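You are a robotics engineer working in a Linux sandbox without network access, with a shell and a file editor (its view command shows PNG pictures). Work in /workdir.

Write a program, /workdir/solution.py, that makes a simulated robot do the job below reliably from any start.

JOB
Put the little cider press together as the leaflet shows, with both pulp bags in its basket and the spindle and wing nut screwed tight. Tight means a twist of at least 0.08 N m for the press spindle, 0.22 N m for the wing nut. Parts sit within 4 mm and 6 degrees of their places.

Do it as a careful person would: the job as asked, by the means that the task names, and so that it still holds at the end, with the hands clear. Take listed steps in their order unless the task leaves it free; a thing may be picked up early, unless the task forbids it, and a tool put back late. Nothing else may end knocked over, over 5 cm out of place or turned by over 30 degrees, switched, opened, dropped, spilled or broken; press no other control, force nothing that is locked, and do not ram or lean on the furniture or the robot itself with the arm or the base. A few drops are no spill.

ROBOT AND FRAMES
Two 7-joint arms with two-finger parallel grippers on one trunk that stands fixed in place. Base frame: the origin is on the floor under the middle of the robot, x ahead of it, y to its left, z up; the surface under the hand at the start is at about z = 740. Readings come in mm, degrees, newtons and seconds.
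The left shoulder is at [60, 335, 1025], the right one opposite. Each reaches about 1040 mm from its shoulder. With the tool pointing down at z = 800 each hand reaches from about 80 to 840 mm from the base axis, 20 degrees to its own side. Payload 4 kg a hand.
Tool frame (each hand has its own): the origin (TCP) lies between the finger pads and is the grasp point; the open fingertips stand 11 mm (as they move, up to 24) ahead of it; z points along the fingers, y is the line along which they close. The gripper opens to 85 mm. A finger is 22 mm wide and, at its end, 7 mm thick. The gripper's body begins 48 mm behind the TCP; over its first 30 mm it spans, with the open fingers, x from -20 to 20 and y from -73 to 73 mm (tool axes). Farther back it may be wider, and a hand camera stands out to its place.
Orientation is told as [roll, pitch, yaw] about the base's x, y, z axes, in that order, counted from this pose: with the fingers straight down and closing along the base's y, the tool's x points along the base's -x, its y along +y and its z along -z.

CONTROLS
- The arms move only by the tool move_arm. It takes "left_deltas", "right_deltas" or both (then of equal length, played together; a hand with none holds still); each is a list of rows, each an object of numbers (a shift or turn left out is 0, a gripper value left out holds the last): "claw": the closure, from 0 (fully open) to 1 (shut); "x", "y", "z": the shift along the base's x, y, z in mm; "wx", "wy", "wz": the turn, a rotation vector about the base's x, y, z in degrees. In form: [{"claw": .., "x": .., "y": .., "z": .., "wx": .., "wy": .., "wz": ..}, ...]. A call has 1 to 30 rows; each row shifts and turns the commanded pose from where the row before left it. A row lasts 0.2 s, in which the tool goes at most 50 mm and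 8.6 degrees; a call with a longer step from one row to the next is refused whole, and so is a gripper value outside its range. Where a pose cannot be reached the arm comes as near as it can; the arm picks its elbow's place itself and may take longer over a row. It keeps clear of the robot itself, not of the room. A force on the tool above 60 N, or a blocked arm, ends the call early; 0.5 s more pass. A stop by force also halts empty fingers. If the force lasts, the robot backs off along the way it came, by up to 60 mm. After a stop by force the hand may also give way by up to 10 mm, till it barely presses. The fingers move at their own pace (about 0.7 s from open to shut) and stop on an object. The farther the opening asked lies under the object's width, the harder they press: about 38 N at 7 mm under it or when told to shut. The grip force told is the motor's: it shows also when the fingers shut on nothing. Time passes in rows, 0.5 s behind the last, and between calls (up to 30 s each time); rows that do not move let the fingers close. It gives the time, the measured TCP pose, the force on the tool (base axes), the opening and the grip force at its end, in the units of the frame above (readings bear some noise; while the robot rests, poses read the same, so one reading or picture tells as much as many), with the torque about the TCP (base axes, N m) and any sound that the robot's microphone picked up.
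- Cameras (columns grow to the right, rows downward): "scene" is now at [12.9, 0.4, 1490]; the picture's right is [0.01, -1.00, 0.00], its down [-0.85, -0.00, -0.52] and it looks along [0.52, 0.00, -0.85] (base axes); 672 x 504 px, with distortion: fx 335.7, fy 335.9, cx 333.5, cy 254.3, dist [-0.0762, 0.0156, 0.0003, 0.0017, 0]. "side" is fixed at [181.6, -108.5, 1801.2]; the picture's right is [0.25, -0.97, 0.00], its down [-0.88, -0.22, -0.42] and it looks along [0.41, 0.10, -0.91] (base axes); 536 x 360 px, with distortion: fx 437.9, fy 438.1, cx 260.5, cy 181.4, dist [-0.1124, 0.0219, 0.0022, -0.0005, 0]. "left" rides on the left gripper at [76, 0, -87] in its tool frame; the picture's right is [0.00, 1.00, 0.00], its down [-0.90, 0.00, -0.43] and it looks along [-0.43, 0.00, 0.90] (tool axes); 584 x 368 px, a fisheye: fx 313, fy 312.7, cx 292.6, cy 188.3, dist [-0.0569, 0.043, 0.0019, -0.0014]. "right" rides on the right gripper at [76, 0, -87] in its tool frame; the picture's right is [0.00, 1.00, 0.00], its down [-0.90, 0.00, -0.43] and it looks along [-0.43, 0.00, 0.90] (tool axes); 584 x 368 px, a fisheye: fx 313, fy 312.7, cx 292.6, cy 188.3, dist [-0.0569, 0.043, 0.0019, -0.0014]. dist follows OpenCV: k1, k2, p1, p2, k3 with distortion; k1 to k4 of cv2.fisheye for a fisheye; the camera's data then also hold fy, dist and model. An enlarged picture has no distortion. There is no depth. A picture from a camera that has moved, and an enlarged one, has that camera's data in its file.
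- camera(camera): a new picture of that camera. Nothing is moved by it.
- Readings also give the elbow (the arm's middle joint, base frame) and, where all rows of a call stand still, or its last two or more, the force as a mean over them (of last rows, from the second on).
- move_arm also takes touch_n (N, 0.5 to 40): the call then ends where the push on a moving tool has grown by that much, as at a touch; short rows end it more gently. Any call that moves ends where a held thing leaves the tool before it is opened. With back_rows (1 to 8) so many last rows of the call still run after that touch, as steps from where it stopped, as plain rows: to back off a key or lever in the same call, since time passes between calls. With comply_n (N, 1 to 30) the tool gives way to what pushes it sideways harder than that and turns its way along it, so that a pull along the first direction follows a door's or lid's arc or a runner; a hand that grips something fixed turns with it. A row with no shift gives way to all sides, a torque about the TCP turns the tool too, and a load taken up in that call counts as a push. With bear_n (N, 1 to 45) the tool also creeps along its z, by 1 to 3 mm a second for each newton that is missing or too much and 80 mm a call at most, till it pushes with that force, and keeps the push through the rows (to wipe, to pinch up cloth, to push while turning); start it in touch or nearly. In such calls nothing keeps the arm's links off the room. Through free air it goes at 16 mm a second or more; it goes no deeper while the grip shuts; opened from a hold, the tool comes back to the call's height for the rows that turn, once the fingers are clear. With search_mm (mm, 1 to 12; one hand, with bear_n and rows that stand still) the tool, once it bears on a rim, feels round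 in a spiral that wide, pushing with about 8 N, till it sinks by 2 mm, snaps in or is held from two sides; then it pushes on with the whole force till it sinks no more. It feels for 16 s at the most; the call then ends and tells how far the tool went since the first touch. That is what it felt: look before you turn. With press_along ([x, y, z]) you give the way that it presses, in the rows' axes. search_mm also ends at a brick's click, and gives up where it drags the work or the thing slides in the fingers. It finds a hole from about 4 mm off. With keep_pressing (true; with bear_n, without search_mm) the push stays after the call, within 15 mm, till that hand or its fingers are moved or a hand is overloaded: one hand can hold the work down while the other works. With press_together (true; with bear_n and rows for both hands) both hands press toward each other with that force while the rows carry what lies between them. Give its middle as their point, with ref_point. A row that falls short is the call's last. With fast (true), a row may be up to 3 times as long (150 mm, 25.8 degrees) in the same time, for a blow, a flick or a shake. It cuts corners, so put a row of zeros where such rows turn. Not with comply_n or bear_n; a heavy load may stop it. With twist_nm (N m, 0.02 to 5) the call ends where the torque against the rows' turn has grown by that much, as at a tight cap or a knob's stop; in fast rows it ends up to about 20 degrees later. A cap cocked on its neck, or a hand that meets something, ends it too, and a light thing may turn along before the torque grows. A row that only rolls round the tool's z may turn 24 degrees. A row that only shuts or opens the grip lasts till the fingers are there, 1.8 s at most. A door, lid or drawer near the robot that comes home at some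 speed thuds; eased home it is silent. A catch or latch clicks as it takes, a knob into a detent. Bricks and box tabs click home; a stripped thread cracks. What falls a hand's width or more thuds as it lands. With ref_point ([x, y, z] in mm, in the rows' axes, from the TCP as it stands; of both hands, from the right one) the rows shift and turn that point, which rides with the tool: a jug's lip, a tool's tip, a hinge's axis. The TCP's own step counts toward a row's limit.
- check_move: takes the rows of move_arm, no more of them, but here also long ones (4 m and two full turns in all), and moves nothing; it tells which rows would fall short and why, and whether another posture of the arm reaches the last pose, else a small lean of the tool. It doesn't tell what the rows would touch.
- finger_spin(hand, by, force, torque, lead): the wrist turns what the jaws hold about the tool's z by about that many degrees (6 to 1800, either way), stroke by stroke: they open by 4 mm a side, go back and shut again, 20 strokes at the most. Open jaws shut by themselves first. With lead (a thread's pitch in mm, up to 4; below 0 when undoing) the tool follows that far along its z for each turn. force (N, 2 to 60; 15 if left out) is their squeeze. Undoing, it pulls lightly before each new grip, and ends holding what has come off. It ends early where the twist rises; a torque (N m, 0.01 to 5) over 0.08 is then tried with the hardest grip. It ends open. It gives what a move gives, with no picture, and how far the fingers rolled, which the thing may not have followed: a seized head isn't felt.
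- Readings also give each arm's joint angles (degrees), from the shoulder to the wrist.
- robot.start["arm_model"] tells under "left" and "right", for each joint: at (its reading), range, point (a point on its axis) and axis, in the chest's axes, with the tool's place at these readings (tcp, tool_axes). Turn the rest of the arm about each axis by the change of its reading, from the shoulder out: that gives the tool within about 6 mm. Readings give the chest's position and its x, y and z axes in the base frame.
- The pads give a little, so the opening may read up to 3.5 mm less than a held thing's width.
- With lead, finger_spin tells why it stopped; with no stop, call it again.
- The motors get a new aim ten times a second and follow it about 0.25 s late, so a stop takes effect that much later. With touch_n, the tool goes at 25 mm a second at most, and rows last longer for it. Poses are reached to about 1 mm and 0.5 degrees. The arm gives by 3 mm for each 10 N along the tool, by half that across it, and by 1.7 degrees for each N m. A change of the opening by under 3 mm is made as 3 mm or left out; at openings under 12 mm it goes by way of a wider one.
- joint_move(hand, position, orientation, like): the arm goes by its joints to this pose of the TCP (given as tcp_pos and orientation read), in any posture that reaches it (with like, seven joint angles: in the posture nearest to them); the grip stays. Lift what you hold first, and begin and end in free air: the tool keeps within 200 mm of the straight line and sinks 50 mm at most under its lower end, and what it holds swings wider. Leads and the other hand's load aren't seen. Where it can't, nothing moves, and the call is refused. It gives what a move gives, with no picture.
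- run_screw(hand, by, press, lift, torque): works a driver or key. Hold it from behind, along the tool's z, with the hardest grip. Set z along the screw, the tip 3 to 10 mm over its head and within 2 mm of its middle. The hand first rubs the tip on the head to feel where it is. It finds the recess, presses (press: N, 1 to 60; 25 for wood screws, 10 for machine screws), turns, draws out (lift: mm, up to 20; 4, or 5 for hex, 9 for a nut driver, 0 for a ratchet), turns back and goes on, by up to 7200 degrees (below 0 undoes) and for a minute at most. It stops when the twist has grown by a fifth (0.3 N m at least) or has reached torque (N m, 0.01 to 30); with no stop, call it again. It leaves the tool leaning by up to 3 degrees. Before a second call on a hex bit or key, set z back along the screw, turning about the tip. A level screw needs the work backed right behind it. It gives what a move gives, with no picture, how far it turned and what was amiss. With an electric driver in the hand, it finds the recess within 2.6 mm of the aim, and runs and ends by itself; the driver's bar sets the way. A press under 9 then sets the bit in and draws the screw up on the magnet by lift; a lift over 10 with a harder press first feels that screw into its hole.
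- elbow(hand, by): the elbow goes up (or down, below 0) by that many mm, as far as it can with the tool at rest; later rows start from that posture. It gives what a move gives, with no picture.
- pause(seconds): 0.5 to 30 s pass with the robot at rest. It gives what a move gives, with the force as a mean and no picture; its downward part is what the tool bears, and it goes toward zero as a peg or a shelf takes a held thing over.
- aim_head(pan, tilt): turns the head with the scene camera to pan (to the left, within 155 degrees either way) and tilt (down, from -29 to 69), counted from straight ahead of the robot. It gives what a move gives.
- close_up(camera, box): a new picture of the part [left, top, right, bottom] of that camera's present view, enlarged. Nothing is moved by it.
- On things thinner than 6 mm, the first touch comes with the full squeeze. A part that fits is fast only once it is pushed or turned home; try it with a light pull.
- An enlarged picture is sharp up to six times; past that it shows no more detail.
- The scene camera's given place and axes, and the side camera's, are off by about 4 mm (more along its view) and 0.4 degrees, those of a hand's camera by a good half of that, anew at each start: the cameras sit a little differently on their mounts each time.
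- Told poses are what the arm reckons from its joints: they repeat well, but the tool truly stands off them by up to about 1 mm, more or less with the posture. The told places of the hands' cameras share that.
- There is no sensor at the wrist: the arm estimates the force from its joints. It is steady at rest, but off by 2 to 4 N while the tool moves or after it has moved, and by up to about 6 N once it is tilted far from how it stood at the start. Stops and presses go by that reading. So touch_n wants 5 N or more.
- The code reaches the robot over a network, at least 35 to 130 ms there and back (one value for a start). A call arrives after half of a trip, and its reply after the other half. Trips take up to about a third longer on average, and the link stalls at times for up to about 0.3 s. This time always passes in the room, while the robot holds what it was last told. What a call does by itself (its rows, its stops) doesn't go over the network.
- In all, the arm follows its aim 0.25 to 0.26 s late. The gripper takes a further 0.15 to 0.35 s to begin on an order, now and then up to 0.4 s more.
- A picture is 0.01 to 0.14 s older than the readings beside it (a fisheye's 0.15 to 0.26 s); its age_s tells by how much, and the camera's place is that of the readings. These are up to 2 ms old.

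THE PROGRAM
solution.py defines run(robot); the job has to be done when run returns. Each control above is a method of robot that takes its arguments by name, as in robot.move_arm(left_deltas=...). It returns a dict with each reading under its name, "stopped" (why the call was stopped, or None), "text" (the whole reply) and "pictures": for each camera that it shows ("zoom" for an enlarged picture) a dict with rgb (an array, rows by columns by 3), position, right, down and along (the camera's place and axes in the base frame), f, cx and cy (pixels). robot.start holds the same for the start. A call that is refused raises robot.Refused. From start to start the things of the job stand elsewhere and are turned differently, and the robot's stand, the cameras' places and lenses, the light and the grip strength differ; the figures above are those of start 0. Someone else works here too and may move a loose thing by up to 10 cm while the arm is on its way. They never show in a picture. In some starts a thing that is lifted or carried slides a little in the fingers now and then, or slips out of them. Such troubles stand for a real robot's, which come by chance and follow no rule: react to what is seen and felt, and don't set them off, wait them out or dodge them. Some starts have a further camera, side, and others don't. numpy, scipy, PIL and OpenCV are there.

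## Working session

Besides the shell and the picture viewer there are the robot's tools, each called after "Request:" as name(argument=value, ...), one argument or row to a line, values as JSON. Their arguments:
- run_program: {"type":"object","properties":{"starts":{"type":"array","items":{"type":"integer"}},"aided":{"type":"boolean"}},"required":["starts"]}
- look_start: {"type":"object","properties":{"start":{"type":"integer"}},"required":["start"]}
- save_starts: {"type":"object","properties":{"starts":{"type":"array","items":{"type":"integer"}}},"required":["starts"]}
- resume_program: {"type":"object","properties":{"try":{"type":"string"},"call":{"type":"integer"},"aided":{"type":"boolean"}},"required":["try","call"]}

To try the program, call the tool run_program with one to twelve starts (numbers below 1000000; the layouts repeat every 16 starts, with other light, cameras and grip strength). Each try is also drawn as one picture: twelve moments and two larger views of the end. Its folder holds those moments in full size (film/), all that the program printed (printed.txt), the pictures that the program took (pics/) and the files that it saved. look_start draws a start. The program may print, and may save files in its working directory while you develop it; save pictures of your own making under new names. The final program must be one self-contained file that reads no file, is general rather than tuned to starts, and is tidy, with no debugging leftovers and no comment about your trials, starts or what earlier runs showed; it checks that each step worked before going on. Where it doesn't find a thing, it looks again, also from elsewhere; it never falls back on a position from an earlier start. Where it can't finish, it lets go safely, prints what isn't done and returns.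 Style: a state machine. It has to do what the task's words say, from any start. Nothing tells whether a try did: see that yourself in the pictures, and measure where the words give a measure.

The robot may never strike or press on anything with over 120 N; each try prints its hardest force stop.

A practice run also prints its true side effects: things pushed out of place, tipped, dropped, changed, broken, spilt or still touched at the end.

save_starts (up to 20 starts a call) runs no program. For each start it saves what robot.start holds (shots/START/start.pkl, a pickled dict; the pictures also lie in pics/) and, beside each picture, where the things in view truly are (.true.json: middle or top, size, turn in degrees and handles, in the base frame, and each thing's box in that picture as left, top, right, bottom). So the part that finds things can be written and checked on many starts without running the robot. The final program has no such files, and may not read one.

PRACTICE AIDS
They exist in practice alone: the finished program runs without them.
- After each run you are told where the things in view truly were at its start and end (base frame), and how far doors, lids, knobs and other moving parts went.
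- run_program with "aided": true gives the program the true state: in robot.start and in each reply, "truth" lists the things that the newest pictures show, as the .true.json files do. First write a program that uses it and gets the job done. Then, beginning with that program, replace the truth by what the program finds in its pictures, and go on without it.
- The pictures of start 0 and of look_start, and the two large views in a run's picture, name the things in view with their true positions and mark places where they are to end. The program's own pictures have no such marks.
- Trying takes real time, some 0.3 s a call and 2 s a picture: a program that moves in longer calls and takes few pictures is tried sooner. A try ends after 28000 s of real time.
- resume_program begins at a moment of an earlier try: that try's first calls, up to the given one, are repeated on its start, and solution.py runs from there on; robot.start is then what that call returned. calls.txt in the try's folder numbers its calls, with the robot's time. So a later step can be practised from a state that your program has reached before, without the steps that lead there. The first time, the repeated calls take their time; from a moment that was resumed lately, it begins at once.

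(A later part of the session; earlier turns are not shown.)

Request:
run_program(
  starts=[16,19,23,27,33,36],
  aided=true,
)

```text
start 16: the program crashed; ended at 8 s after 4 calls; force stops 0; side effects: none; picture: runs/032_start16/film.png
truly, at the start (base frame, mm): cider press pan middle [533.0, -9.0, 767.0], turned -172.0 degrees; oak stave middle [466.0, 335.0, 805.0], turned -90.0 degrees; oak stave middle [466.0, 285.0, 805.0], turned -90.0 degrees; oak stave middle [466.0, 235.0, 805.0], turned -90.0 degrees; oak stave middle [466.0, 185.0, 805.0], turned -90.0 degrees; oak stave middle [521.0, 335.0, 805.0], turned -90.0 degrees; oak stave middle [521.0, 285.0, 805.0], turned -90.0 degrees; oak stave middle [521.0, 235.0, 805.0], turned -90.0 degrees; oak stave middle [521.0, 185.0, 805.0], turned -90.0 degrees; basket hoop middle [703.0, 282.0, 749.0], turned 2.0 degrees; pulp bag middle [735.0, -206.0, 792.0], turned -134.0 degrees; half round board middle [675.0, -489.0, 753.0], turned -102.0 degrees; pressing block middle [785.0, -353.0, 752.0], turned 101.0 degrees; pulp bag middle [732.0, -28.0, 792.0], turned -151.0 degrees; half round board middle [452.0, -209.0, 753.0], turned -155.0 degrees; pressing block middle [600.0, -198.0, 752.0], turned 102.0 degrees
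truly, at the end (base frame, mm): cider press pan middle [533.0, -9.0, 767.0], turned -172.0 degrees; oak stave middle [466.0, 335.0, 805.0], turned -90.0 degrees; oak stave middle [466.0, 285.0, 805.0], turned -90.0 degrees; oak stave middle [466.0, 235.0, 805.0], turned -90.0 degrees; oak stave middle [466.0, 185.0, 805.0], turned -90.0 degrees; oak stave middle [521.0, 335.0, 805.0], turned -90.0 degrees; oak stave middle [521.0, 285.0, 805.0], turned -90.0 degrees; oak stave middle [521.0, 235.0, 805.0], turned -90.0 degrees; oak stave middle [521.0, 185.0, 805.0], turned -90.0 degrees; basket hoop middle [703.0, 282.0, 749.0], turned 2.0 degrees; pulp bag middle [735.0, -206.0, 792.0], turned -134.0 degrees; half round board middle [675.0, -489.0, 753.0], turned -102.0 degrees; pressing block middle [785.0, -353.0, 752.0], turned 101.0 degrees; pulp bag middle [732.0, -28.0, 792.0], turned -151.0 degrees; half round board middle [452.0, -209.0, 753.0], turned -155.0 degrees; pressing block middle [600.0, -198.0, 752.0], turned 102.0 degrees
Traceback (most recent call last):
  File "solution.py", line 2087, in run
    while st is not State.CHOOSE: st=getattr(job,st.name.lower())()
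                                     ~~~~~~~~~~~~~~~~~~~~~~~~~~~~^^
  File "solution.py", line 2057, in w
    r=f(self)
  File "solution.py", line 1562, in survey
    self.bench.survey(self.overview())
                      ~~~~~~~~~~~~~^^
  File "solution.py", line 1472, in overview
    whole = View(self.link.call("camera", camera="scene")["pictures"]["scene"])
                 ~~~~~~~~~~~~~~^^^^^^^^^^^^^^^^^^^^^^^^^^
  File "solution.py", line 2010, in call
    print('      #%d stop[%s] %s F%s T%s z%.1f %s'%(_n['calls'],h[0],str(r.get('stopped'))[:50],r.get(h+'_wrist_force'),r.get(h+'_wrist_torque'),r[h+'_tcp_pos'][2],str(ex)[:200] if ex else ''))
                                                                                                                                                 ~^^^^^^^^^^^^^^
KeyError: 'right_tcp_pos'

start 19: the program crashed; ended at 7 s after 4 calls; force stops 0; side effects: none; picture: runs/032_start19/film.png
truly, at the start (base frame, mm): cider press pan middle [501.0, 102.0, 767.0], turned 165.0 degrees; oak stave middle [415.0, 435.0, 805.0], turned -90.0 degrees; oak stave middle [415.0, 385.0, 805.0], turned -90.0 degrees; oak stave middle [415.0, 335.0, 805.0], turned -90.0 degrees; oak stave middle [415.0, 285.0, 805.0], turned -90.0 degrees; oak stave middle [470.0, 435.0, 805.0], turned -90.0 degrees; oak stave middle [470.0, 385.0, 805.0], turned -90.0 degrees; oak stave middle [470.0, 335.0, 805.0], turned -90.0 degrees; oak stave middle [470.0, 285.0, 805.0], turned -90.0 degrees; basket hoop middle [626.0, 478.0, 749.0], turned 7.0 degrees; pulp bag middle [783.0, -140.0, 792.0], turned 146.0 degrees; half round board middle [421.0, -377.0, 753.0], turned 80.0 degrees; pressing block middle [693.0, -288.0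, 752.0], turned 68.0 degrees; pulp bag middle [649.0, -117.0, 792.0], turned -29.0 degrees; half round board middle [470.0, -273.0, 753.0], turned -135.0 degrees; pressing block middle [598.0, -300.0, 752.0], turned -55.0 degrees
truly, at the end (base frame, mm): cider press pan middle [501.0, 102.0, 767.0], turned 165.0 degrees; oak stave middle [415.0, 435.0, 805.0], turned -90.0 degrees; oak stave middle [415.0, 385.0, 805.0], turned -90.0 degrees; oak stave middle [415.0, 335.0, 805.0], turned -90.0 degrees; oak stave middle [415.0, 285.0, 805.0], turned -90.0 degrees; oak stave middle [470.0, 435.0, 805.0], turned -90.0 degrees; oak stave middle [470.0, 385.0, 805.0], turned -90.0 degrees; oak stave middle [470.0, 335.0, 805.0], turned -90.0 degrees; oak stave middle [470.0, 285.0, 805.0], turned -90.0 degrees; basket hoop middle [626.0, 478.0, 749.0], turned 7.0 degrees; pulp bag middle [783.0, -140.0, 792.0], turned 146.0 degrees; half round board middle [421.0, -377.0, 753.0], turned 80.0 degrees; pressing block middle [693.0, -288.0, 752.0], turned 68.0 degrees; pulp bag middle [649.0, -117.0, 792.0], turned -29.0 degrees; half round board middle [470.0, -273.0, 753.0], turned -135.0 degrees; pressing block middle [598.0, -300.0, 752.0], turned -55.0 degrees
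Traceback (most recent call last):
  File "solution.py", line 2087, in run
    while st is not State.CHOOSE: st=getattr(job,st.name.lower())()
                                     ~~~~~~~~~~~~~~~~~~~~~~~~~~~~^^
  File "solution.py", line 2057, in w
    r=f(self)
  File "solution.py", line 1562, in survey
    self.bench.survey(self.overview())
                      ~~~~~~~~~~~~~^^
  File "solution.py", line 1472, in overview
    whole = View(self.link.call("camera", camera="scene")["pictures"]["scene"])
                 ~~~~~~~~~~~~~~^^^^^^^^^^^^^^^^^^^^^^^^^^
  File "solution.py", line 2010, in call
    print('      #%d stop[%s] %s F%s T%s z%.1f %s'%(_n['calls'],h[0],str(r.get('stopped'))[:50],r.get(h+'_wrist_force'),r.get(h+'_wrist_torque'),r[h+'_tcp_pos'][2],str(ex)[:200] if ex else ''))
                                                                                                                                                 ~^^^^^^^^^^^^^^
KeyError: 'right_tcp_pos'

start 23: the program crashed; ended at 8 s after 4 calls; force stops 0; side effects: none; picture: runs/032_start23/film.png
truly, at the start (base frame, mm): cider press pan middle [671.0, 78.0, 767.0], turned 1.0 degrees; oak stave middle [466.0, 385.0, 805.0], turned -90.0 degrees; oak stave middle [466.0, 335.0, 805.0], turned -90.0 degrees; oak stave middle [466.0, 285.0, 805.0], turned -90.0 degrees; oak stave middle [466.0, 235.0, 805.0], turned -90.0 degrees; oak stave middle [521.0, 385.0, 805.0], turned -90.0 degrees; oak stave middle [521.0, 335.0, 805.0], turned -90.0 degrees; oak stave middle [521.0, 285.0, 805.0], turned -90.0 degrees; oak stave middle [521.0, 235.0, 805.0], turned -90.0 degrees; basket hoop middle [658.0, 348.0, 749.0], turned 27.0 degrees; pulp bag middle [726.0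, -123.0, 792.0], turned 116.0 degrees; half round board middle [484.0, -154.0, 753.0], turned -1.0 degrees; pressing block middle [656.0, -400.0, 752.0], turned 132.0 degrees; pulp bag middle [464.0, -335.0, 792.0], turned -176.0 degrees; half round board middle [464.0, -23.0, 753.0], turned 166.0 degrees; pressing block middle [715.0, -268.0, 752.0], turned 123.0 degrees
truly, at the end (base frame, mm): cider press pan middle [671.0, 78.0, 767.0], turned 1.0 degrees; oak stave middle [466.0, 385.0, 805.0], turned -90.0 degrees; oak stave middle [466.0, 335.0, 805.0], turned -90.0 degrees; oak stave middle [466.0, 285.0, 805.0], turned -90.0 degrees; oak stave middle [466.0, 235.0, 805.0], turned -90.0 degrees; oak stave middle [521.0, 385.0, 805.0], turned -90.0 degrees; oak stave middle [521.0, 335.0, 805.0], turned -90.0 degrees; oak stave middle [521.0, 285.0, 805.0], turned -90.0 degrees; oak stave middle [521.0, 235.0, 805.0], turned -90.0 degrees; basket hoop middle [658.0, 348.0, 749.0], turned 27.0 degrees; pulp bag middle [726.0, -123.0, 792.0], turned 116.0 degrees; half round board middle [484.0, -154.0, 753.0], turned -1.0 degrees; pressing block middle [656.0, -400.0, 752.0], turned 132.0 degrees; pulp bag middle [464.0, -335.0, 792.0], turned -176.0 degrees; half round board middle [464.0, -23.0, 753.0], turned 166.0 degrees; pressing block middle [715.0, -268.0, 752.0], turned 123.0 degrees
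Traceback (most recent call last):
  File "solution.py", line 2087, in run
    while st is not State.CHOOSE: st=getattr(job,st.name.lower())()
                                     ~~~~~~~~~~~~~~~~~~~~~~~~~~~~^^
  File "solution.py", line 2057, in w
    r=f(self)
  File "solution.py", line 1562, in survey
    self.bench.survey(self.overview())
                      ~~~~~~~~~~~~~^^
  File "solution.py", line 1472, in overview
    whole = View(self.link.call("camera", camera="scene")["pictures"]["scene"])
                 ~~~~~~~~~~~~~~^^^^^^^^^^^^^^^^^^^^^^^^^^
  File "solution.py", line 2010, in call
    print('      #%d stop[%s] %s F%s T%s z%.1f %s'%(_n['calls'],h[0],str(r.get('stopped'))[:50],r.get(h+'_wrist_force'),r.get(h+'_wrist_torque'),r[h+'_tcp_pos'][2],str(ex)[:200] if ex else ''))
                                                                                                                                                 ~^^^^^^^^^^^^^^
KeyError: 'right_tcp_pos'

start 27: the program crashed; ended at 14 s after 5 calls; force stops 0; side effects: none; picture: runs/032_start27/film.png
truly, at the start (base frame, mm): cider press pan middle [610.0, 199.0, 767.0], turned 115.0 degrees; oak stave middle [515.0, 535.0, 805.0], turned -90.0 degrees; oak stave middle [515.0, 485.0, 805.0], turned -90.0 degrees; oak stave middle [515.0, 435.0, 805.0], turned -90.0 degrees; oak stave middle [515.0, 385.0, 805.0], turned -90.0 degrees; oak stave middle [570.0, 535.0, 805.0], turned -90.0 degrees; oak stave middle [570.0, 485.0, 805.0], turned -90.0 degrees; oak stave middle [570.0, 435.0, 805.0], turned -90.0 degrees; oak stave middle [570.0, 385.0, 805.0], turned -90.0 degrees; basket hoop middle [735.0, 487.0, 749.0], turned -167.0 degrees; pulp bag middle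 [799.0, 138.0, 792.0], turned -145.0 degrees; half round board middle [471.0, -2.0, 753.0], turned 152.0 degrees; pressing block middle [466.0, -162.0, 752.0], turned 30.0 degrees; pulp bag middle [576.0, -37.0, 792.0], turned -117.0 degrees; half round board middle [511.0, -298.0, 753.0], turned -54.0 degrees; pressing block middle [709.0, -231.0, 752.0], turned 84.0 degrees
truly, at the end (base frame, mm): cider press pan middle [610.0, 199.0, 767.0], turned 115.0 degrees; oak stave middle [515.0, 535.0, 805.0], turned -90.0 degrees; oak stave middle [515.0, 485.0, 805.0], turned -90.0 degrees; oak stave middle [515.0, 435.0, 805.0], turned -90.0 degrees; oak stave middle [515.0, 385.0, 805.0], turned -90.0 degrees; oak stave middle [570.0, 535.0, 805.0], turned -90.0 degrees; oak stave middle [570.0, 485.0, 805.0], turned -90.0 degrees; oak stave middle [570.0, 435.0, 805.0], turned -90.0 degrees; oak stave middle [570.0, 385.0, 805.0], turned -90.0 degrees; basket hoop middle [735.0, 487.0, 749.0], turned -167.0 degrees; pulp bag middle [799.0, 138.0, 792.0], turned -145.0 degrees; half round board middle [471.0, -2.0, 753.0], turned 152.0 degrees; pressing block middle [466.0, -162.0, 752.0], turned 30.0 degrees; pulp bag middle [576.0, -37.0, 792.0], turned -117.0 degrees; half round board middle [511.0, -298.0, 753.0], turned -54.0 degrees; pressing block middle [709.0, -231.0, 752.0], turned 84.0 degrees
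Traceback (most recent call last):
  File "solution.py", line 2087, in run
    while st is not State.CHOOSE: st=getattr(job,st.name.lower())()
                                     ~~~~~~~~~~~~~~~~~~~~~~~~~~~~^^
  File "solution.py", line 2057, in w
    r=f(self)
  File "solution.py", line 1562, in survey
    self.bench.survey(self.overview())
                      ~~~~~~~~~~~~~^^
  File "solution.py", line 1472, in overview
    whole = View(self.link.call("camera", camera="scene")["pictures"]["scene"])
                 ~~~~~~~~~~~~~~^^^^^^^^^^^^^^^^^^^^^^^^^^
  File "solution.py", line 2010, in call
    print('      #%d stop[%s] %s F%s T%s z%.1f %s'%(_n['calls'],h[0],str(r.get('stopped'))[:50],r.get(h+'_wrist_force'),r.get(h+'_wrist_torque'),r[h+'_tcp_pos'][2],str(ex)[:200] if ex else ''))
                                                                                                                                                 ~^^^^^^^^^^^^^^
KeyError: 'right_tcp_pos'

start 33: the program crashed; ended at 15 s after 5 calls; force stops 0; side effects: none; picture: runs/032_start33/film.png
truly, at the start (base frame, mm): cider press pan middle [501.0, 170.0, 767.0], turned -92.0 degrees; oak stave middle [415.0, 485.0, 805.0], turned -90.0 degrees; oak stave middle [415.0, 435.0, 805.0], turned -90.0 degrees; oak stave middle [415.0, 385.0, 805.0], turned -90.0 degrees; oak stave middle [415.0, 335.0, 805.0], turned -90.0 degrees; oak stave middle [470.0, 485.0, 805.0], turned -90.0 degrees; oak stave middle [470.0, 435.0, 805.0], turned -90.0 degrees; oak stave middle [470.0, 385.0, 805.0], turned -90.0 degrees; oak stave middle [470.0, 335.0, 805.0], turned -90.0 degrees; basket hoop middle [658.0, 445.0, 749.0], turned 171.0 degrees; pulp bag middle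 [662.0, 91.0, 792.0], turned 8.0 degrees; half round board middle [597.0, -297.0, 753.0], turned 49.0 degrees; pressing block middle [448.0, -201.0, 752.0], turned 91.0 degrees; pulp bag middle [638.0, -57.0, 792.0], turned 150.0 degrees; half round board middle [501.0, 18.0, 753.0], turned -79.0 degrees; pressing block middle [402.0, -11.0, 752.0], turned 76.0 degrees
truly, at the end (base frame, mm): cider press pan middle [501.0, 170.0, 767.0], turned -92.0 degrees; oak stave middle [415.0, 485.0, 805.0], turned -90.0 degrees; oak stave middle [415.0, 435.0, 805.0], turned -90.0 degrees; oak stave middle [415.0, 385.0, 805.0], turned -90.0 degrees; oak stave middle [415.0, 335.0, 805.0], turned -90.0 degrees; oak stave middle [470.0, 485.0, 805.0], turned -90.0 degrees; oak stave middle [470.0, 435.0, 805.0], turned -90.0 degrees; oak stave middle [470.0, 385.0, 805.0], turned -90.0 degrees; oak stave middle [470.0, 335.0, 805.0], turned -90.0 degrees; basket hoop middle [658.0, 445.0, 749.0], turned 171.0 degrees; pulp bag middle [662.0, 91.0, 792.0], turned 8.0 degrees; half round board middle [597.0, -297.0, 753.0], turned 49.0 degrees; pressing block middle [448.0, -201.0, 752.0], turned 91.0 degrees; pulp bag middle [638.0, -57.0, 792.0], turned 150.0 degrees; half round board middle [501.0, 18.0, 753.0], turned -79.0 degrees; pressing block middle [402.0, -11.0, 752.0], turned 76.0 degrees
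Traceback (most recent call last):
  File "solution.py", line 2087, in run
    while st is not State.CHOOSE: st=getattr(job,st.name.lower())()
                                     ~~~~~~~~~~~~~~~~~~~~~~~~~~~~^^
  File "solution.py", line 2057, in w
    r=f(self)
  File "solution.py", line 1562, in survey
    self.bench.survey(self.overview())
                      ~~~~~~~~~~~~~^^
  File "solution.py", line 1472, in overview
    whole = View(self.link.call("camera", camera="scene")["pictures"]["scene"])
                 ~~~~~~~~~~~~~~^^^^^^^^^^^^^^^^^^^^^^^^^^
  File "solution.py", line 2010, in call
    print('      #%d stop[%s] %s F%s T%s z%.1f %s'%(_n['calls'],h[0],str(r.get('stopped'))[:50],r.get(h+'_wrist_force'),r.get(h+'_wrist_torque'),r[h+'_tcp_pos'][2],str(ex)[:200] if ex else ''))
                                                                                                                                                 ~^^^^^^^^^^^^^^
KeyError: 'right_tcp_pos'

start 36: the program crashed; ended at 15 s after 5 calls; force stops 0; side effects: none; picture: runs/032_start36/film.png
truly, at the start (base frame, mm): cider press pan middle [517.0, 124.0, 767.0], turned -175.0 degrees; oak stave middle [366.0, 435.0, 805.0], turned -90.0 degrees; oak stave middle [366.0, 385.0, 805.0], turned -90.0 degrees; oak stave middle [366.0, 335.0, 805.0], turned -90.0 degrees; oak stave middle [366.0, 285.0, 805.0], turned -90.0 degrees; oak stave middle [421.0, 435.0, 805.0], turned -90.0 degrees; oak stave middle [421.0, 385.0, 805.0], turned -90.0 degrees; oak stave middle [421.0, 335.0, 805.0], turned -90.0 degrees; oak stave middle [421.0, 285.0, 805.0], turned -90.0 degrees; basket hoop middle [641.0, 461.0, 749.0], turned 65.0 degrees; pulp bag middle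 [536.0, -80.0, 792.0], turned -20.0 degrees; half round board middle [339.0, -59.0, 753.0], turned -92.0 degrees; pressing block middle [365.0, 34.0, 752.0], turned 87.0 degrees; pulp bag middle [629.0, -382.0, 792.0], turned -69.0 degrees; half round board middle [357.0, -177.0, 753.0], turned -92.0 degrees; pressing block middle [491.0, -371.0, 752.0], turned -5.0 degrees
truly, at the end (base frame, mm): cider press pan middle [517.0, 124.0, 767.0], turned -175.0 degrees; oak stave middle [366.0, 435.0, 805.0], turned -90.0 degrees; oak stave middle [366.0, 385.0, 805.0], turned -90.0 degrees; oak stave middle [366.0, 335.0, 805.0], turned -90.0 degrees; oak stave middle [366.0, 285.0, 805.0], turned -90.0 degrees; oak stave middle [421.0, 435.0, 805.0], turned -90.0 degrees; oak stave middle [421.0, 385.0, 805.0], turned -90.0 degrees; oak stave middle [421.0, 335.0, 805.0], turned -90.0 degrees; oak stave middle [421.0, 285.0, 805.0], turned -90.0 degrees; basket hoop middle [641.0, 461.0, 749.0], turned 65.0 degrees; pulp bag middle [536.0, -80.0, 792.0], turned -20.0 degrees; half round board middle [339.0, -59.0, 753.0], turned -92.0 degrees; pressing block middle [365.0, 34.0, 752.0], turned 87.0 degrees; pulp bag middle [629.0, -382.0, 792.0], turned -69.0 degrees; half round board middle [357.0, -177.0, 753.0], turned -92.0 degrees; pressing block middle [491.0, -371.0, 752.0], turned -5.0 degrees
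Traceback (most recent call last):
  File "solution.py", line 2087, in run
    while st is not State.CHOOSE: st=getattr(job,st.name.lower())()
                                     ~~~~~~~~~~~~~~~~~~~~~~~~~~~~^^
  File "solution.py", line 2057, in w
    r=f(self)
  File "solution.py", line 1562, in survey
    self.bench.survey(self.overview())
                      ~~~~~~~~~~~~~^^
  File "solution.py", line 1472, in overview
    whole = View(self.link.call("camera", camera="scene")["pictures"]["scene"])
                 ~~~~~~~~~~~~~~^^^^^^^^^^^^^^^^^^^^^^^^^^
  File "solution.py", line 2010, in call
    print('      #%d stop[%s] %s F%s T%s z%.1f %s'%(_n['calls'],h[0],str(r.get('stopped'))[:50],r.get(h+'_wrist_force'),r.get(h+'_wrist_torque'),r[h+'_tcp_pos'][2],str(ex)[:200] if ex else ''))
                                                                                                                                                 ~^^^^^^^^^^^^^^
KeyError: 'right_tcp_pos'
```

```bash
cd /workdir; cat src/d_arm.py src/e_search.py
```

```text
# ---------------------------------------------------------------- the arms

CAMERA = Pose((75.6, 0, -86.5), np.array([[0, 1, 0], [-0.9027, 0, -0.4302], [-0.4302, 0, 0.9027]]).T)
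WRIST_TO_TCP = 309.5
UPPER_ARM, FOREARM = 420.8, 314.4
LONGEST_REACH = 724.0
FULLY_OPEN = 85.0


class Trouble(Exception):
    """A step did not go as planned."""


class Lost(Trouble):
    """The held part has left the fingers."""


def finger_prisms(opening):
    """Fingers and palm in the tool's frame."""
    inner, tip = opening / 2, fingertip(opening)
    pieces = [(11, inner, inner + 8, tip - 20, tip), (11, inner, inner + 11, tip - 38, tip - 20),
              (15, inner + 1, inner + 25, tip - 52, tip - 35), (19, 0.5 * inner + 6, 50 + 0.5 * inner, -80, tip - 52)]
    return [Prism(rectangle(-x, x, *sorted((s * y0, s * y1))), z0, z1, 10) for s in (1, -1)
            for x, y0, y1, z0, z1 in pieces] + [Prism(rectangle(-20, 20, -35, 35), -80, -48, 10)]


@functools.cache
def hand_skin(opening):
    """Points all over fingers, palm, camera and wrist, in the tool's frame."""
    hull = [Prism(rectangle(-62, 105, -24, 24), -115, -74), Prism(circle(45, 12), -300, -80),
            Prism(rectangle(0, 86, -47, 47), -166, -134)]
    return np.vstack([skin(finger_prisms(opening), 8), skin(hull, 13)])


class Stance:
    """A place of the tool: its TCP, its yaw counted through whole turns, and its lean as a level rotation vector."""

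    def __init__(self, p, yaw, lean=(0, 0, 0)):
        self.p, self.yaw, self.lean = np.array(p, float), float(yaw), np.array(lean, float)

    @staticmethod
    def of(pose, near_yaw):
        lean = swing(-UP, pose.R[:, 2])
        yaw = bearing(turn(-lean) @ -pose.R[:, 0])
        return Stance(pose.p, near_yaw + wrap(yaw - near_yaw), lean)

    @property
    def pose(self):
        return Pose(self.p, turn(self.lean) @ turn_z(self.yaw) @ TOOL_DOWN)

    def shifted(self, by):
        return Stance(self.p + by, self.yaw, self.lean)

    def at_height(self, z):
        return self.shifted(UP * (z - self.p[2]))

    def angle_to(self, other):
        return float(np.hypot(other.yaw - self.yaw, norm(other.lean - self.lean)))

    def toward(self, other, share):
        return Stance(self.p + (other.p - self.p) * share, self.yaw + (other.yaw - self.yaw) * share,
                      self.lean + (other.lean - self.lean) * share)

    def steps(self, other, length, angle):
        count = max(1, int(np.ceil(max(norm(other.p - self.p) / length, self.angle_to(other) / angle))))
        return [self.toward(other, (i + 1) / count) for i in range(count)]


def row_between(a, b):
    step = np.r_[b.p - a.p, turn_vector(b.pose.R @ a.pose.R.T)]
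    return dict(zip(("x", "y", "z", "wx", "wy", "wz"), map(float, step)))


class Link:
    """The robot with its latest readings."""

    def __init__(self, robot):
        self.robot, self.readings = robot, dict(robot.start)

    def call(self, name, **arguments):
        try:
            reply = getattr(self.robot, name)(**arguments)
        except self.robot.Refused as refusal:
            raise Trouble(f"{name} was refused: {refusal}") from refusal
        self.readings.update(reply)
        return reply

    def enlarge(self, camera, whole, pixels):
        """An enlarged picture that holds these pixels of the camera's whole present view."""
        low, high = pixels.min(0).clip(0, whole.size - 30), pixels.max(0).clip(30, whole.size)
        box = np.r_[np.floor(low), np.ceil(np.maximum(high, low + 30))]
        return self.call("close_up", camera=camera, box=[int(b) for b in box])["pictures"]["zoom"]


class Arm:
    def __init__(self, link, name):
        self.link, self.name, self.side = link, name, 1 if name == "left" else -1
        self.shoulder = vec(60, 335 * self.side, 1025)
        self.lens = link.robot.start["pictures"][name]
        self.mount = np.zeros(6)
        self.bias = np.zeros(3)
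        self.load = self.grip = self.hold = None
        self.home = Stance((320, 450 * self.side, 1060), 60 * self.side)
        self.goal = self.stance

    def reading(self, name):
        return np.array(self.link.readings[f"{self.name}_{name}"], float)

    @property
    def opening(self):
        return float(self.reading("opening"))

    @property
    def pose(self):
        """The tool's measured pose, as the latest picture's camera data would tell it."""
        axes = Rotation.from_euler("xyz", self.reading("orientation"), degrees=True).as_matrix()
        return Pose(self.reading("tcp_pos") + self.bias, axes @ TOOL_DOWN)

    @property
    def stance(self):
        pose = self.pose
        forearm = bearing(self.wrist(pose) - self.reading("elbow"))
        return Stance.of(pose, forearm + self.side * (180 - self.reading("joint angles")[6]))

    @staticmethod
    def wrist(pose):
        return pose.p - WRIST_TO_TCP * pose.R[:, 2]

    def roll(self, stance):
        """How far the hand is rolled from the stop of its last joint."""
        return self.side * (stance.yaw - bearing(self.wrist(stance.pose) - self.shoulder))

    def stance_for(self, pose):
        return Stance.of(pose, bearing(self.wrist(pose) - self.shoulder) + 175 * self.side)

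    def stretch(self, stance):
        return norm(self.wrist(stance.pose) - self.shoulder)

    def spans(self, spot, spare=0.0):
        """Whether a spot on the table is near enough for the upright hand."""
        return norm(flat(spot - self.shoulder)) < 695 - spare

    def reaches(self, stance, spare=0.0):
        """Whether the arm gets there, with so many mm of stretch and degrees of roll to spare."""
        pose = stance.pose
        span = self.wrist(pose) - self.shoulder
        length = norm(span)
        if not 260 < length < LONGEST_REACH - spare or not 8 + spare < self.roll(stance) < 338 - spare:
            return False
        bend = np.degrees(np.arccos((length ** 2 + FOREARM ** 2 - UPPER_ARM ** 2) / (2 * length * FOREARM)))
        forearm = turn(unit(np.cross(UP, span)) * bend) @ span
        return angle_between(forearm, pose.R[:, 2]) < 112

    def eased(self, stance, spare=1.0):
        """The stance, leaned toward the shoulder about the fingertips or the load's foot until it is within reach."""
        pivot = stance.pose(self.load.local.p if self.load else vec(0, 0, 22))
        for _ in range(4):
            excess = self.stretch(stance) - (LONGEST_REACH - spare)
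            if excess < 0.2:
                break
            axis = unit(np.cross(UP, self.shoulder - pivot))
            angle = np.degrees(excess / norm(self.wrist(stance.pose) - pivot))
            stance = Stance.of(stance.pose.turned_about(pivot, axis * angle), stance.yaw)
        roll = self.roll(stance)
        return Stance(stance.p, stance.yaw + self.side * (np.clip(roll, 9, 337) - roll), stance.lean)

    def outline(self, opening):
        """Points all over the hand and its load, in the tool's frame."""
        points = hand_skin(round(opening))
        return np.vstack([points, self.load.local(self.load.kind.skin)]) if self.load else points

    def play(self, rows, **options):
        """Sends rows. Gives whether they all ran."""
        for first in range(0, len(rows), 30):
            reply = self.link.call("move_arm", **{f"{self.name}_deltas": rows[first:first + 30]}, **options)
            if reply["stopped"] or options.get("bear_n"):
                self.goal = self.stance
            self.check_load()
            if reply["stopped"]:
                return False
        return True

    def check_load(self):
        if self.load and self.opening < self.grip.width - 4.5:
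            raise Lost(f"the {self.load.kind.name} has left the fingers")

    def rows(self, path, pace):
        rows, here = [], self.goal
        for stance in path:
            for step in here.steps(stance, pace, 8.0):
                rows.append(row_between(here, step))
                here = step
        self.goal = here
        return rows

    def move(self, *path):
        """Goes through free air along the stances."""
        measured = self.stance
        if norm(measured.p - self.goal.p) > 1.5 or measured.angle_to(self.goal) > 0.7:
            self.goal = measured
        if not self.play(self.rows(path, 40) + [{"x": 0.0}]):
            raise Trouble(f"the {self.name} arm was stopped: {self.link.readings['stopped']}")
        if norm(self.pose.p - self.goal.p) > 15 or self.stance.angle_to(self.goal) > 5:
            self.goal = self.stance
            raise Trouble(f"the {self.name} arm fell short")

    def settle(self, stance, within=0.4):
        """Goes to a nearby stance and takes out what the play in the joints leaves."""
        for _ in range(4):
            measured = self.stance
            off = norm(measured.p - stance.p)
            if off < within and measured.angle_to(stance) < 0.35:
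                break
            self.goal = measured
            self.play(self.rows([measured.toward(stance, 1 if off > 1.5 else 0.65)], 15) + [{"x": 0.0}])
        self.goal = stance

    def feel(self, *path, force=8.0, pace=4.5):
        """Goes slowly along the stances. Gives whether it got there without a touch."""
        return self.play(self.rows(path, pace), touch_n=force)

    def bear(self, force, rows=3, **options):
        self.play([{"x": 0.0}] * rows, bear_n=force, **options)

    @staticmethod
    def closure(opening):
        return float(np.interp(opening, [0, 12.4, 25.2, 42.4, 64.3, 85.2], [1, 0.85, 0.7, 0.5, 0.25, 0]))

    def set_opening(self, opening):
        self.play([{"claw": self.closure(opening)}])

    def look(self, points, screens=()):
        """An enlarged picture of the points from the hand's camera."""
        frame = self.pose * CAMERA
        whole = View(dict(self.lens, position=frame.p, right=frame.R[:, 0], down=frame.R[:, 1], along=frame.R[:, 2]))
        view = View(self.link.enlarge(self.name, whole, whole.project(points)), self.mount, screens)
        view.tool = view.told * CAMERA.inverse()
        view.screens.append((finger_prisms(self.opening), view.tool))
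        shift = view.tool.p - self.pose.p
        self.bias, self.goal = self.bias + shift, self.goal.shifted(shift)
        return view

    def facing(self, point, distance, roll):
        """The stance in which the camera looks at a point."""
        stance = Stance((0, 0, 0), bearing(point - self.shoulder) + self.side * roll)
        return self.eased(stance.shifted(point - (stance.pose * CAMERA)(vec(0, 0, distance))))


# ---------------------------------------------------------------- finding things

WORK_AREA = rectangle(240, 960, -640, 640)
SURE = 1.0


def within(outline, point, margin=0.0):
    return cv2.pointPolygonTest(outline.astype(np.float32), (float(point[0]), float(point[1])), True) >= margin


def gap_to(things, points):
    """How near the points come to any of the things, up to 60 mm."""
    gaps = np.full(len(points), 60.0)
    for thing in things:
        close = np.flatnonzero(((points - thing.middle) ** 2).sum(1) < (thing.kind.radius + 60) ** 2)
        local = thing.pose.inverse()(points[close])
        beyond = np.maximum(thing.kind.corners.min(0) - local, local - thing.kind.corners.max(0)).max(1) > 40
        close, local = close[~beyond], local[~beyond]
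        for prism in thing.kind.bulk if len(close) else ():
            gaps[close] = np.minimum(gaps[close], prism.distance(local))
    return gaps


class Search:
    """Looks in an enlarged picture for things that stand on a level, beside things that are known."""

    def __init__(self, view, level, known=()):
        self.view, self.level, self.known = view, level, list(known)
        scale = view.pixels_per_mm(view.on_level(view.size / 2, level))
        self.small = view.reduced(min(1.0, 1.1 / scale))
        self.scale = scale * self.small.focal[0] / view.focal[0]
        self.covered = np.zeros(self.small.rgb.shape[:2], np.uint8)
        for prisms, pose in view.screens + [thing.body for thing in known]:
            self.covered |= self.small.silhouette(prisms, pose)

    def take(self, *things):
        """Counts more things as known."""
        for thing in things:
            self.known.append(thing)
            self.covered |= self.small.silhouette(*thing.body)

    def standing(self, kind, rest, middle, yaw):
        pose = Pose.at(yaw=yaw) * rest
        return pose.shifted(flat(middle - pose(kind.middle)) + UP * self.level)

    def paint(self, kind):
        margin = cv2.dilate(self.covered, np.ones((3, 3))) > 0
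        return np.where(margin, 0, kind.paint(*self.small.colours())).astype(np.float32)

    def patches(self, kind, rest, paint):
        """The middles and sizes of the patches that have the kind's colour."""
        mask = cv2.morphologyEx((paint > 0.5).astype(np.uint8), cv2.MORPH_OPEN, np.ones((3, 3)))
        boxes = cv2.connectedComponentsWithStats(mask)[2][1:]
        for x, y, width, height, area in sorted(boxes, key=lambda box: -box[4])[:30]:
            middle = self.small.on_level((x + width / 2, y + height / 2), self.level + rest(kind.middle)[2])
            whole = self.small.silhouette(kind.bulk, self.standing(kind, rest, middle, 0)).sum()
            if within(WORK_AREA, middle, -60) and area > 0.15 * whole:
                yield middle, max(width, height) / self.scale / 2

    def matches(self, kind, rest, paint, middle, reach, yaws):
        """For each yaw, where near the middle the silhouette covers the colour best, and how well."""
        anchor = self.small.project(middle)
        half, slack = int(kind.radius * self.scale * 1.4) + 8, int(reach * self.scale) + 1
        corner = np.round(anchor).astype(int) - half
        window = np.float32([[1, 0, slack - corner[0]], [0, 1, slack - corner[1]]]), (2 * (half + slack),) * 2
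        colour = cv2.warpAffine(paint, *window)
        hopeful = cv2.warpAffine(paint + 0.4 * self.covered.astype(np.float32), *window, borderValue=0.4)
        for yaw in yaws:
            pose = self.standing(kind, rest, middle, yaw)
            inside, muted = (self.small.silhouette(prisms, pose, corner, (2 * half, 2 * half))
                             for prisms in (kind.bulk, [prism for prism in kind.shape if prism.mute]))
            ring = cv2.dilate(inside, np.ones((11, 11))) - cv2.dilate(inside, np.ones((3, 3)))
            inside, ring = inside > muted, ring > muted
            scores = sum(weight * cv2.matchTemplate(image, mask.astype(np.float32), cv2.TM_CCORR) / max(mask.sum(), 1)
                         for weight, image, mask in ((1, hopeful, inside), (-0.8, colour, ring)))
            _, score, _, place = cv2.minMaxLoc(scores)
            yield pose.shifted(self.small.on_level(anchor + place - slack, middle[2]) - middle), score

    def dark_spots(self, height):
        """Where small dark spots lie on grey ground."""
        light, warm, _ = self.small.colours()
        dark = cv2.GaussianBlur(light, (0, 0), 12 * self.scale) - cv2.GaussianBlur(light, (0, 0), 2.5 * self.scale)
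        dark[(self.covered > 0) | (cv2.GaussianBlur(warm, (0, 0), 4 * self.scale) > 0.15)] = 0
        rows, columns = np.nonzero((dark == cv2.dilate(dark, np.ones((21, 21)))) & (dark > 0.1))
        order = np.argsort(-dark[rows, columns])
        points = self.small.on_level(np.c_[columns, rows][order], self.level + height)
        return [point for point in points if within(WORK_AREA, point)][:30]

    def guesses(self, kind, rest, near, yaws):
        """Poses from which to fit a kind's outline, each with a score for its colour."""
        def scattered(point, score):
            points = [point, *around(point, 7)[:8], *around(point, 15)[:8]]
            return [(self.standing(kind, rest, point, 0), score) for point in points]

        if near is not None and not kind.period:
            return scattered(near, 0.45)
        if kind.paint is None:
            return [(self.standing(kind, rest, point, 0), 0.45) for point in self.dark_spots(kind.middle[2])]
        paint, guesses = self.paint(kind), []
        for middle, reach in self.patches(kind, rest, paint) if near is None else [(near, 22)]:
            guesses += sorted(self.matches(kind, rest, paint, middle, reach, yaws), key=lambda g: -g[1])[:4]
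        guesses = [guess for guess in sorted(guesses, key=lambda g: -g[1])[:8] if guess[1] > 0.3]
        if kind.period:
            return guesses
        return [guess for pose, score in guesses[:3] for guess in scattered(pose(kind.middle), score)]

    def leaflet(self):
        """The leaflet's foot is a long straight step from the table to bright paper. Gives its pose, if any."""
        light, covered = self.small.colours()[0], self.covered.astype(np.float32)
        grid = np.moveaxis(np.mgrid[520:1080:3, -600:750:3, 0:1].astype(float), 0, -1)[:, :, 0]
        feet = [(None, -np.inf)]
        for yaw in np.arange(-21, 22, 1.5):
            points = Pose.at(z=self.level, yaw=yaw)(grid)
            pixels = self.small.project(points)
            tone = sample(light, pixels)
            behind, before = np.roll(tone, -2, 0), np.roll(tone, 2, 0)
            step = ramp(behind - before, 0.05, 0.25) * ramp(behind, -0.1, 0.1) * (before > -2.5)
            step = np.where(sample(covered, pixels) > 0, 0.5, step).astype(np.float32)[2:-2]
            shares, points = 1.6 * cv2.blur(step, (140, 1)) - 0.7 * cv2.blur(step, (164, 1)), points[2:-2]
            scores = np.where(shares > 0.6, shares - points[..., 0] / 1000, -np.inf)
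            place = np.unravel_index(scores.argmax(), scores.shape)
            feet.append((Pose.at(*points[place], yaw) * LEAFLET.rest, scores[place]))
        return best(feet)[0]

    def find(self, kind, near=None, yaws=None, rest=None, shunned=()):
        """The best sighting of a kind, away from the shunned points, and its score, which is 2 if flawless."""
        rest = rest or kind.rest
        yaws = np.arange(0, max(kind.period, 1), 12) if yaws is None else yaws
        view = copy.copy(self.view)
        view.screens = view.screens + [thing.body for thing in self.known]
        reaches = (5, 3, 2) if self.small.size[0] > 0.7 * view.size[0] else (5, 3, 1.5, 0.8)
        sightings = [(None, 0.0)]
        for guess, score in self.guesses(kind, rest, near, yaws):
            pose, share = fit(view, kind.shape, guess, (6, 6, 0, 0, 0, 8 * bool(kind.period)), reaches)
            thing = Thing(kind, pose)
            overlap = (gap_to(self.known, pose(kind.skin)) < 2).mean()
            if within(WORK_AREA, thing.middle) and all(norm(thing.middle - point) > 20 for point in shunned):
                sightings.append((thing, score + share - 3 * max(overlap - 0.03, 0)))
        return best(sightings)


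def match_pan(view, shape, pose, depths=(0,)):
    """The pan's pose by its rim and its shape as built, from a guess that may be 20 mm and 20 degrees off."""
    rim = RIM + [replace(prism, mute=True) for prism in shape]
    rough = fit(view, rim, pose, (20, 20, 0, 0, 0, 0), (22, 14, 8, 5))[0]
    spreads = (6, 6, 8 * (len(depths) > 1), 0, 0, 8)
    fits = []
    for start, yaw, depth in itertools.product((rough, pose), (0, -9, 9, -18, 18), depths):
        guess = start.shifted(depth * unit(view.eye - start.p)) * Pose.at(yaw=yaw)
        fits.append(fit(view, shape, guess, spreads))
        if fits[-1][1] > 0.85:
            break
    return best(fits)


def match_load(view, kind, hold, pushed):
    """A held part's pose in the tool's frame, from the pose that it had there before."""
    pads = Pose.at(z=10)
    down = view.tool.R.T @ -UP

    def attempt(start, slide, tilt):
        guess = start.turned_about(pads.p, (0, tilt, 0)).shifted(slide * unit(down * [1, 0, 1]))
        pose, share = fit(view, kind.shape, view.tool * guess, (0.7, 0.2, 1, 0.2, 0.3 + 0.7 * bool(tilt), 0.3),
                          (2, 1.2, 0.7), view.tool * pads, unseen=0.7, swell=0.5)
        return view.tool.inverse() * pose, share - 0.04 * bool(slide) - 0.06 * bool(tilt)

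    found, share = best(attempt(hold, slide, 0) for slide in range(0, 28, 2))
    if pushed or share < 0.7:
        tilted = [attempt(start, slide, tilt) for start in (hold, found) for slide in (0, -3) for tilt in range(-8, 9, 2)]
        found, share = best([(found, share)] + tilted)
    return found


def match_seated(view, kind, place, axis):
    """A part's pose in or near its place, where it may have slid round the press's axis or, failing that, aside."""
    shape, give = (BAG_TOP, 3) if kind is BAG else (kind.shape, 1)
    spreads = (give, give, 1, 0.5, 0.5, 2 * give * bool(kind.period))

    def attempt(angle, shift):
        guess = place.turned_about(axis, UP * angle).shifted(shift)
        pose, share = fit(view, shape, guess, spreads, (2 + give, 1.5, 0.8), swell=0.4)
        return pose, share - 0.05 * bool(angle) - 0.1 * any(shift)

    angles = (0, -4, 4, -8, 8, -12, 12, -17, 17, -22, 22) if kind in (BAG, BOARD, BLOCK, NUT) else (0,)
    found = best(attempt(angle, np.zeros(3)) for angle in angles)
    if found[1] < 0.65 and kind in (BOARD, BLOCK):
        shifts = np.vstack([around(np.zeros(3), radius)[:8] for radius in (5, 10)])
        found = best([found] + [attempt(angle, shift) for angle in (0, -8, 8) for shift in shifts])
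    return found


def face_spout(views, pose):
    """The pan's pose, turned by whole sockets so that its spout lies where the views show red."""
    def redness(guess):
        points = guess([(x, y, 44) for x in (-12, 0, 12) for y in (-103, -108, -113)])
        paints = [red_paint(*np.moveaxis(sample(np.dstack(view.colours()), view.project(points)), 1, 0))[view.shows(points)]
                  for view in views]
        return np.concatenate(paints + [[0.3]]).mean()

    return max((pose * Pose.at(yaw=45 * k) for k in range(8)), key=redness)


def adjust_mount(sightings, pan, pan_spreads):
    """How a hand's camera truly sits, and the pan's pose, from views of its sockets."""
    edges = [Edges(view, SOCKETS, pose, 0.8) for view, pose in sightings]
    spreads = np.r_[2.5, 2.5, 6, 0.25, 0.25, 0.25, pan_spreads]

    def misses(step):
        return np.concatenate([e.misses(pan.nudged(step[6:]), e.view.told.nudged(step[:6])) * e.weights for e in edges])

    step = solve(misses, spreads, 5.0)
    if np.median(np.abs(misses(step))) > 0.8:
        raise Trouble("the views of the pan do not agree")
    return step[:6], pan.nudged(step[6:])
```

```bash
cd /workdir; cat src/f_bench.py
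```

```text
# ---------------------------------------------------------------- what stands on the table

LOOSE_KINDS = (BAG, HOOP, BOARD, BLOCK, NUT, WASHER)
PARKED_HAND = Kind("parked hand", [Prism(circle(115, 12), 0, 700)], None, 0)
NEAR = 12.0


class Bench:
    """The things on the table and the seats that they are to fill."""

    def __init__(self):
        self.level = 740.0
        self.steps = leaflet_steps()
        self.things, self.shunned = [], []
        self.pan = self.area = self.overview = None

    def of(self, kind):
        return [thing for thing in self.things if thing.kind is kind]

    def on(self, carrier):
        return [thing for thing in self.things if thing.carrier is carrier]

    def standing(self, but=None):
        """All things that no hand holds."""
        return [thing for thing in self.things if thing is not but and not isinstance(thing.carrier, Arm)]

    def screens(self, but=None):
        """The bodies that may hide a thing; the parts in the pan belong to its shape."""
        return [thing.body for thing in self.standing(but)
                if thing is not self.pan and not (but is self.pan and thing.carrier is but)]

    def press(self):
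        """The shape of the pan with the parts in it."""
        shape = SOCKETS + RIM * bool(self.on(self.pan))
        for part in self.on(self.pan):
            shape += [prism.placed(part.local, mute=True) for prism in part.kind.bulk if part.kind is not STAVE]
            if part.kind in (STAVE, HOOP, SPINDLE):
                shape += [prism.placed(part.local, step=3) for prism in part.kind.shape]
        return shape

    def spare(self, kind):
        return [thing for thing in self.of(kind) if not thing.seat]

    def open_seats(self):
        """The seats that are still empty, step by step."""
        filled = [thing.seat for thing in self.things]
        steps = [[seat for seat in step if seat not in filled] for step in self.steps]
        return [step for step in steps if step]

    def lacks(self, kind):
        """How many things of a kind have yet to be found."""
        return max(sum(seat.kind is kind for step in self.steps for seat in step), 1) - len(self.of(kind))

    def looks(self, kind):
        """A kind as it now looks, which for the pan and the rack depends on the parts in them."""
        if kind is PAN and self.pan and self.on(self.pan):
            return Kind("pan", PAN.shape + [Prism(circle(63, 12), PAN_FLOOR, HOOP_TOP, mute=True)], red_paint, 360, PAN.bulk)
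        if kind is not RACK:
            return kind
        return stocked_rack([stave.local for stave in self.on(self.of(RACK)[0])] if self.of(RACK) else RACK_SLOTS)

    def add(self, kind, pose):
        thing = Thing(kind, pose)
        stock = {RACK: [(STAVE, slot) for slot in RACK_SLOTS], HOLDER: [(SPINDLE, IN_HOLDER)]}.get(kind, [])
        self.things += [thing] + [Thing(part, pose * place, thing) for part, place in stock]
        self.pan = thing if kind is PAN else self.pan
        return thing

    def discover(self, search, kind):
        """Looks for the things of a kind that have yet to be found. Gives whether one was."""
        lacking = self.lacks(kind)
        for _ in range(lacking):
            shunned = [point for sort, point in self.shunned if sort is kind]
            found, score = search.find(self.looks(kind), shunned=shunned)
            if score < SURE:
                break
            thing = self.add(kind, found.pose)
            search.take(thing, *self.on(thing))
        return self.lacks(kind) < lacking

    def follow(self, search, thing):
        """Looks whether the pan, the rack or the holder has been moved."""
        looks, pose = self.looks(thing.kind), thing.pose
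        found, score = search.find(looks, near=pose(looks.middle), yaws=[pose.yaw])
        if score < SURE or norm(found.pose.p - pose.p) > 10:
            found, score = best([(found, score), search.find(looks, yaws=pose.yaw + np.arange(-36, 37, 12))])
            if score >= SURE and norm(found.pose.p - pose.p) > 10:
                thing.put(Pose.at(*found.pose.p, pose.yaw + wrap(found.pose.yaw - pose.yaw, looks.period)))

    def survey(self, view):
        """Brings all places up to date from a picture of the whole table."""
        self.overview = view
        self.things = [thing for thing in self.things if thing.carrier or thing.kind not in LOOSE_KINDS]
        search = Search(view, self.level)
        for kind in (PAN, RACK, BAG, LEAFLET, HOLDER) + LOOSE_KINDS[1:]:
            for thing in self.of(kind) if kind not in LOOSE_KINDS else ():
                if kind is PAN or self.on(thing):
                    self.follow(search, thing)
                search.take(thing, *self.on(thing))
            if kind is not LEAFLET:
                self.discover(search, kind)
            elif self.lacks(kind) and (pose := search.leaflet()):
                search.take(self.add(kind, pose))
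        corners = [thing.corners[:, :2] for thing in self.standing() if thing.kind is not LEAFLET]
        if corners and self.area is None:
            self.area = cv2.convexHull(np.vstack(corners).astype(np.float32))[:, 0]

    def room(self, arm, points, but=None):
        """How near these points of an arm come to any thing or to the other, parked hand."""
        parked = Thing(PARKED_HAND, Pose.at(arm.home.p[0], -arm.home.p[1], self.level))
        return float(gap_to(self.standing(but) + [parked], points).min())

    def route(self, arm, goal, opening):
        """Three legs, up, across and down, each a list of stances with the room around the hand there."""
        before, after = arm.outline(arm.opening), arm.outline(opening)
        outlines = (before, np.vstack([before, after]), after)
        for height in (135, 175, 220, 265):
            tops = [end.shifted(UP * max(self.level + height - end.pose(outlines[1])[:, 2].min(), 0))
                    for end in (arm.goal, goal)]
            legs = [[arm.eased(stance) for stance in [a] + a.steps(b, 28, 7.5)]
                    for a, b in itertools.pairwise([arm.goal, *tops, goal])]
            if all(arm.reaches(stance) for leg in legs for stance in leg):
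                up, across, down = ([(stance, self.room(arm, stance.pose(outline))) for stance in leg]
                                    for leg, outline in zip(legs, outlines))
                if min(room for _, room in across) >= NEAR and min(room for _, room in down) > 0:
                    return up, across, down
        return None

    def free_spots(self, part):
        """Places where a part could be set down, the best first: among the other things, or on bare table beside them."""
        radius = np.linalg.norm((part.kind.corners - part.kind.middle)[:, :2], axis=1).max()
        grid = np.mgrid[260:900:20, -500:500:20].reshape(2, -1).T
        spots = np.array([vec(*p, self.level) for p in grid if within(self.area, p, -25)])
        rings = spots[:, None] + np.vstack([around(UP * 4, share * radius, 40) for share in (0.3, 0.7, 1)])
        gaps = gap_to(self.standing(part), rings.reshape(-1, 3)).reshape(rings.shape[:2]).min(1)
        clutter = self.overview.clutter(spots, radius + 15)
        costs = 100 * clutter - np.minimum(gaps, 45) + np.linalg.norm(spots - part.middle, axis=1) / 40
        for kind, point in self.shunned:
            costs += 50 * (kind is None) * (np.linalg.norm(spots - point, axis=1) < 2 * radius)
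        return [spots[i] for i in np.argsort(costs)
                if gaps[i] > 8 and (clutter[i] < 0.04 or within(self.area, spots[i], radius - 10))]


# ---------------------------------------------------------------- choosing a grip

@dataclass
class Plan:
    """An arm takes a part with the tool at a pose in the part's frame.

    With a seat, the goal is the part's pose in the pan's frame; without, it is a spot on the table.
    """
    arm: Arm
    part: Thing
    grip: Grip
    tool: Pose
    goal: Pose = None
    seat: Seat = None
    cost: float = 0.0

    @property
    def pick(self):
        return self.arm.stance_for(self.part.pose * self.tool)

    def over(self, rise):
        """The stance in which the fingertips stand so far above the part."""
        pick = self.pick
        return self.arm.eased(pick.shifted(UP * (rise + self.part.corners[:, 2].max() - pick.p[2] + 22)))


def strain(arm, stance, roll=175):
    """Grows as a stance nears the arm's limits."""
    return abs(arm.roll(stance) - roll) / 120 + max(arm.stretch(stance) - 690, 0) / 15


def grasps(bench, arm, part, grips, lean, ignored=None):
    """The ways in which an arm can take a part; with lean, the hand may lean to reach it."""
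    for grip in grips:
        stance = upright = arm.stance_for(part.pose * grip.tool)
        if lean:
            stance = arm.eased(upright, spare=9)
            fingers = hand_skin(round(grip.width))
            stance = stance.shifted(UP * (upright.pose(fingers)[:, 2].min() - stance.pose(fingers)[:, 2].min()))
        plan = Plan(arm, part, grip, part.pose.inverse() * stance.pose)
        if not arm.reaches(stance, 6) or not (lean or arm.reaches(stance.shifted(UP * part.kind.lift))):
            continue
        hand = stance.pose(hand_skin(round(grip.opening)))
        room = bench.room(arm, hand, ignored or part)
        if room > (0.5 if part.carrier else 3) and gap_to([part], hand).min() > grip.gap / 4 and norm(stance.lean) < 28:
            sideways = abs(stance.lean @ stance.pose.R[:, 0])
            plan.cost = strain(arm, stance) + max(18 - room, 0) / 3 + norm(stance.lean) / 8 + sideways / 3 + 8 / grip.gap
            yield plan


def direct_plan(bench, arm, parts, seat, ignored=None):
    """The best way for an arm to take one of the parts straight to the seat, if there is one."""
    kind, pan, plans = seat.kind, bench.pan.pose, []
    neighbours = [thing.local.p for thing in bench.on(bench.pan) if kind is STAVE]
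    roll = 175 + 100 * arm.side * (kind is NUT)
    for part in parts:
        for plan, yaw in itertools.product(grasps(bench, arm, part, kind.grips, False, ignored), kind.turns):
            goal = seat.pose * Pose.at(yaw=yaw)
            tool = goal.shifted(UP * seat.release) * plan.tool
            put = arm.stance_for(pan * tool)
            if arm.reaches(put, 6) and arm.reaches(put.shifted(UP * min(seat.hover - seat.release, 40))):
                blind = sum(norm(flat(p - (tool * CAMERA).p)) < 55 for p in neighbours)
                cost = plan.cost + strain(arm, put, roll) + abs(put.yaw - plan.pick.yaw) / 200 + 3 * blind
                plans.append((Plan(arm, part, plan.grip, plan.tool, goal, seat, cost), put))
    for plan, put in sorted(plans, key=lambda pair: pair[0].cost):
        if bench.room(arm, put.shifted(UP * 3).pose(hand_skin(round(plan.grip.opening))), ignored or plan.part) > 0.3:
            return plan
    return None


def relay_plan(bench, arms, builder, parts, seat, spared=()):
    """A way to set one of the parts down where the builder can take it to the seat, if there is one.

    The table within reach of the spared arms is left free.
    """
    kind = seat.kind
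    plans = [plan for arm in arms for part in parts
             for plan in grasps(bench, arm, part, kind.spare_grips + kind.grips, True)]
    for plan in sorted(plans, key=lambda plan: plan.cost)[:12]:
        arm, hand = plan.arm, hand_skin(round(plan.grip.opening))
        spots = [spot for spot in bench.free_spots(plan.part)
                 if arm.spans(spot) and builder.spans(spot) and not any(other.spans(spot, -90) for other in spared)]
        for spot in spots[:25]:
            choices = []
            for yaw in ALL_ROUND:
                goal = Pose.at(*spot, yaw) * Pose(-flat(kind.middle))
                put = arm.stance_for(goal * plan.tool)
                room = bench.room(arm, put.pose(hand), plan.part) if arm.reaches(put, 15) else 0
                onward = room > 6 and direct_plan(bench, builder, [Thing(kind, goal)], seat, plan.part)
                if onward:
                    cost = onward.cost + strain(arm, put) + max(18 - room, 0) / 3 + abs(put.yaw - plan.pick.yaw) / 200
                    choices.append(Plan(arm, plan.part, plan.grip, plan.tool, goal, None, cost))
            if choices:
                return min(choices, key=lambda choice: choice.cost)
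    return None


def clearing_plan(bench, builder, helper):
    """A way to move a part out of the strip of table that both arms reach, if there is one."""
    seats = {seat.kind: seat for step in bench.open_seats() for seat in step}
    parts = [part for part in bench.on(None) if part.kind in seats and helper.spans(part.middle, -40)]
    for part in sorted(parts, key=lambda part: max(norm(part.middle - arm.shoulder) for arm in (builder, helper))):
        if plan := relay_plan(bench, [builder], builder, [part], seats[part.kind], [helper]):
            return plan
    return None
```

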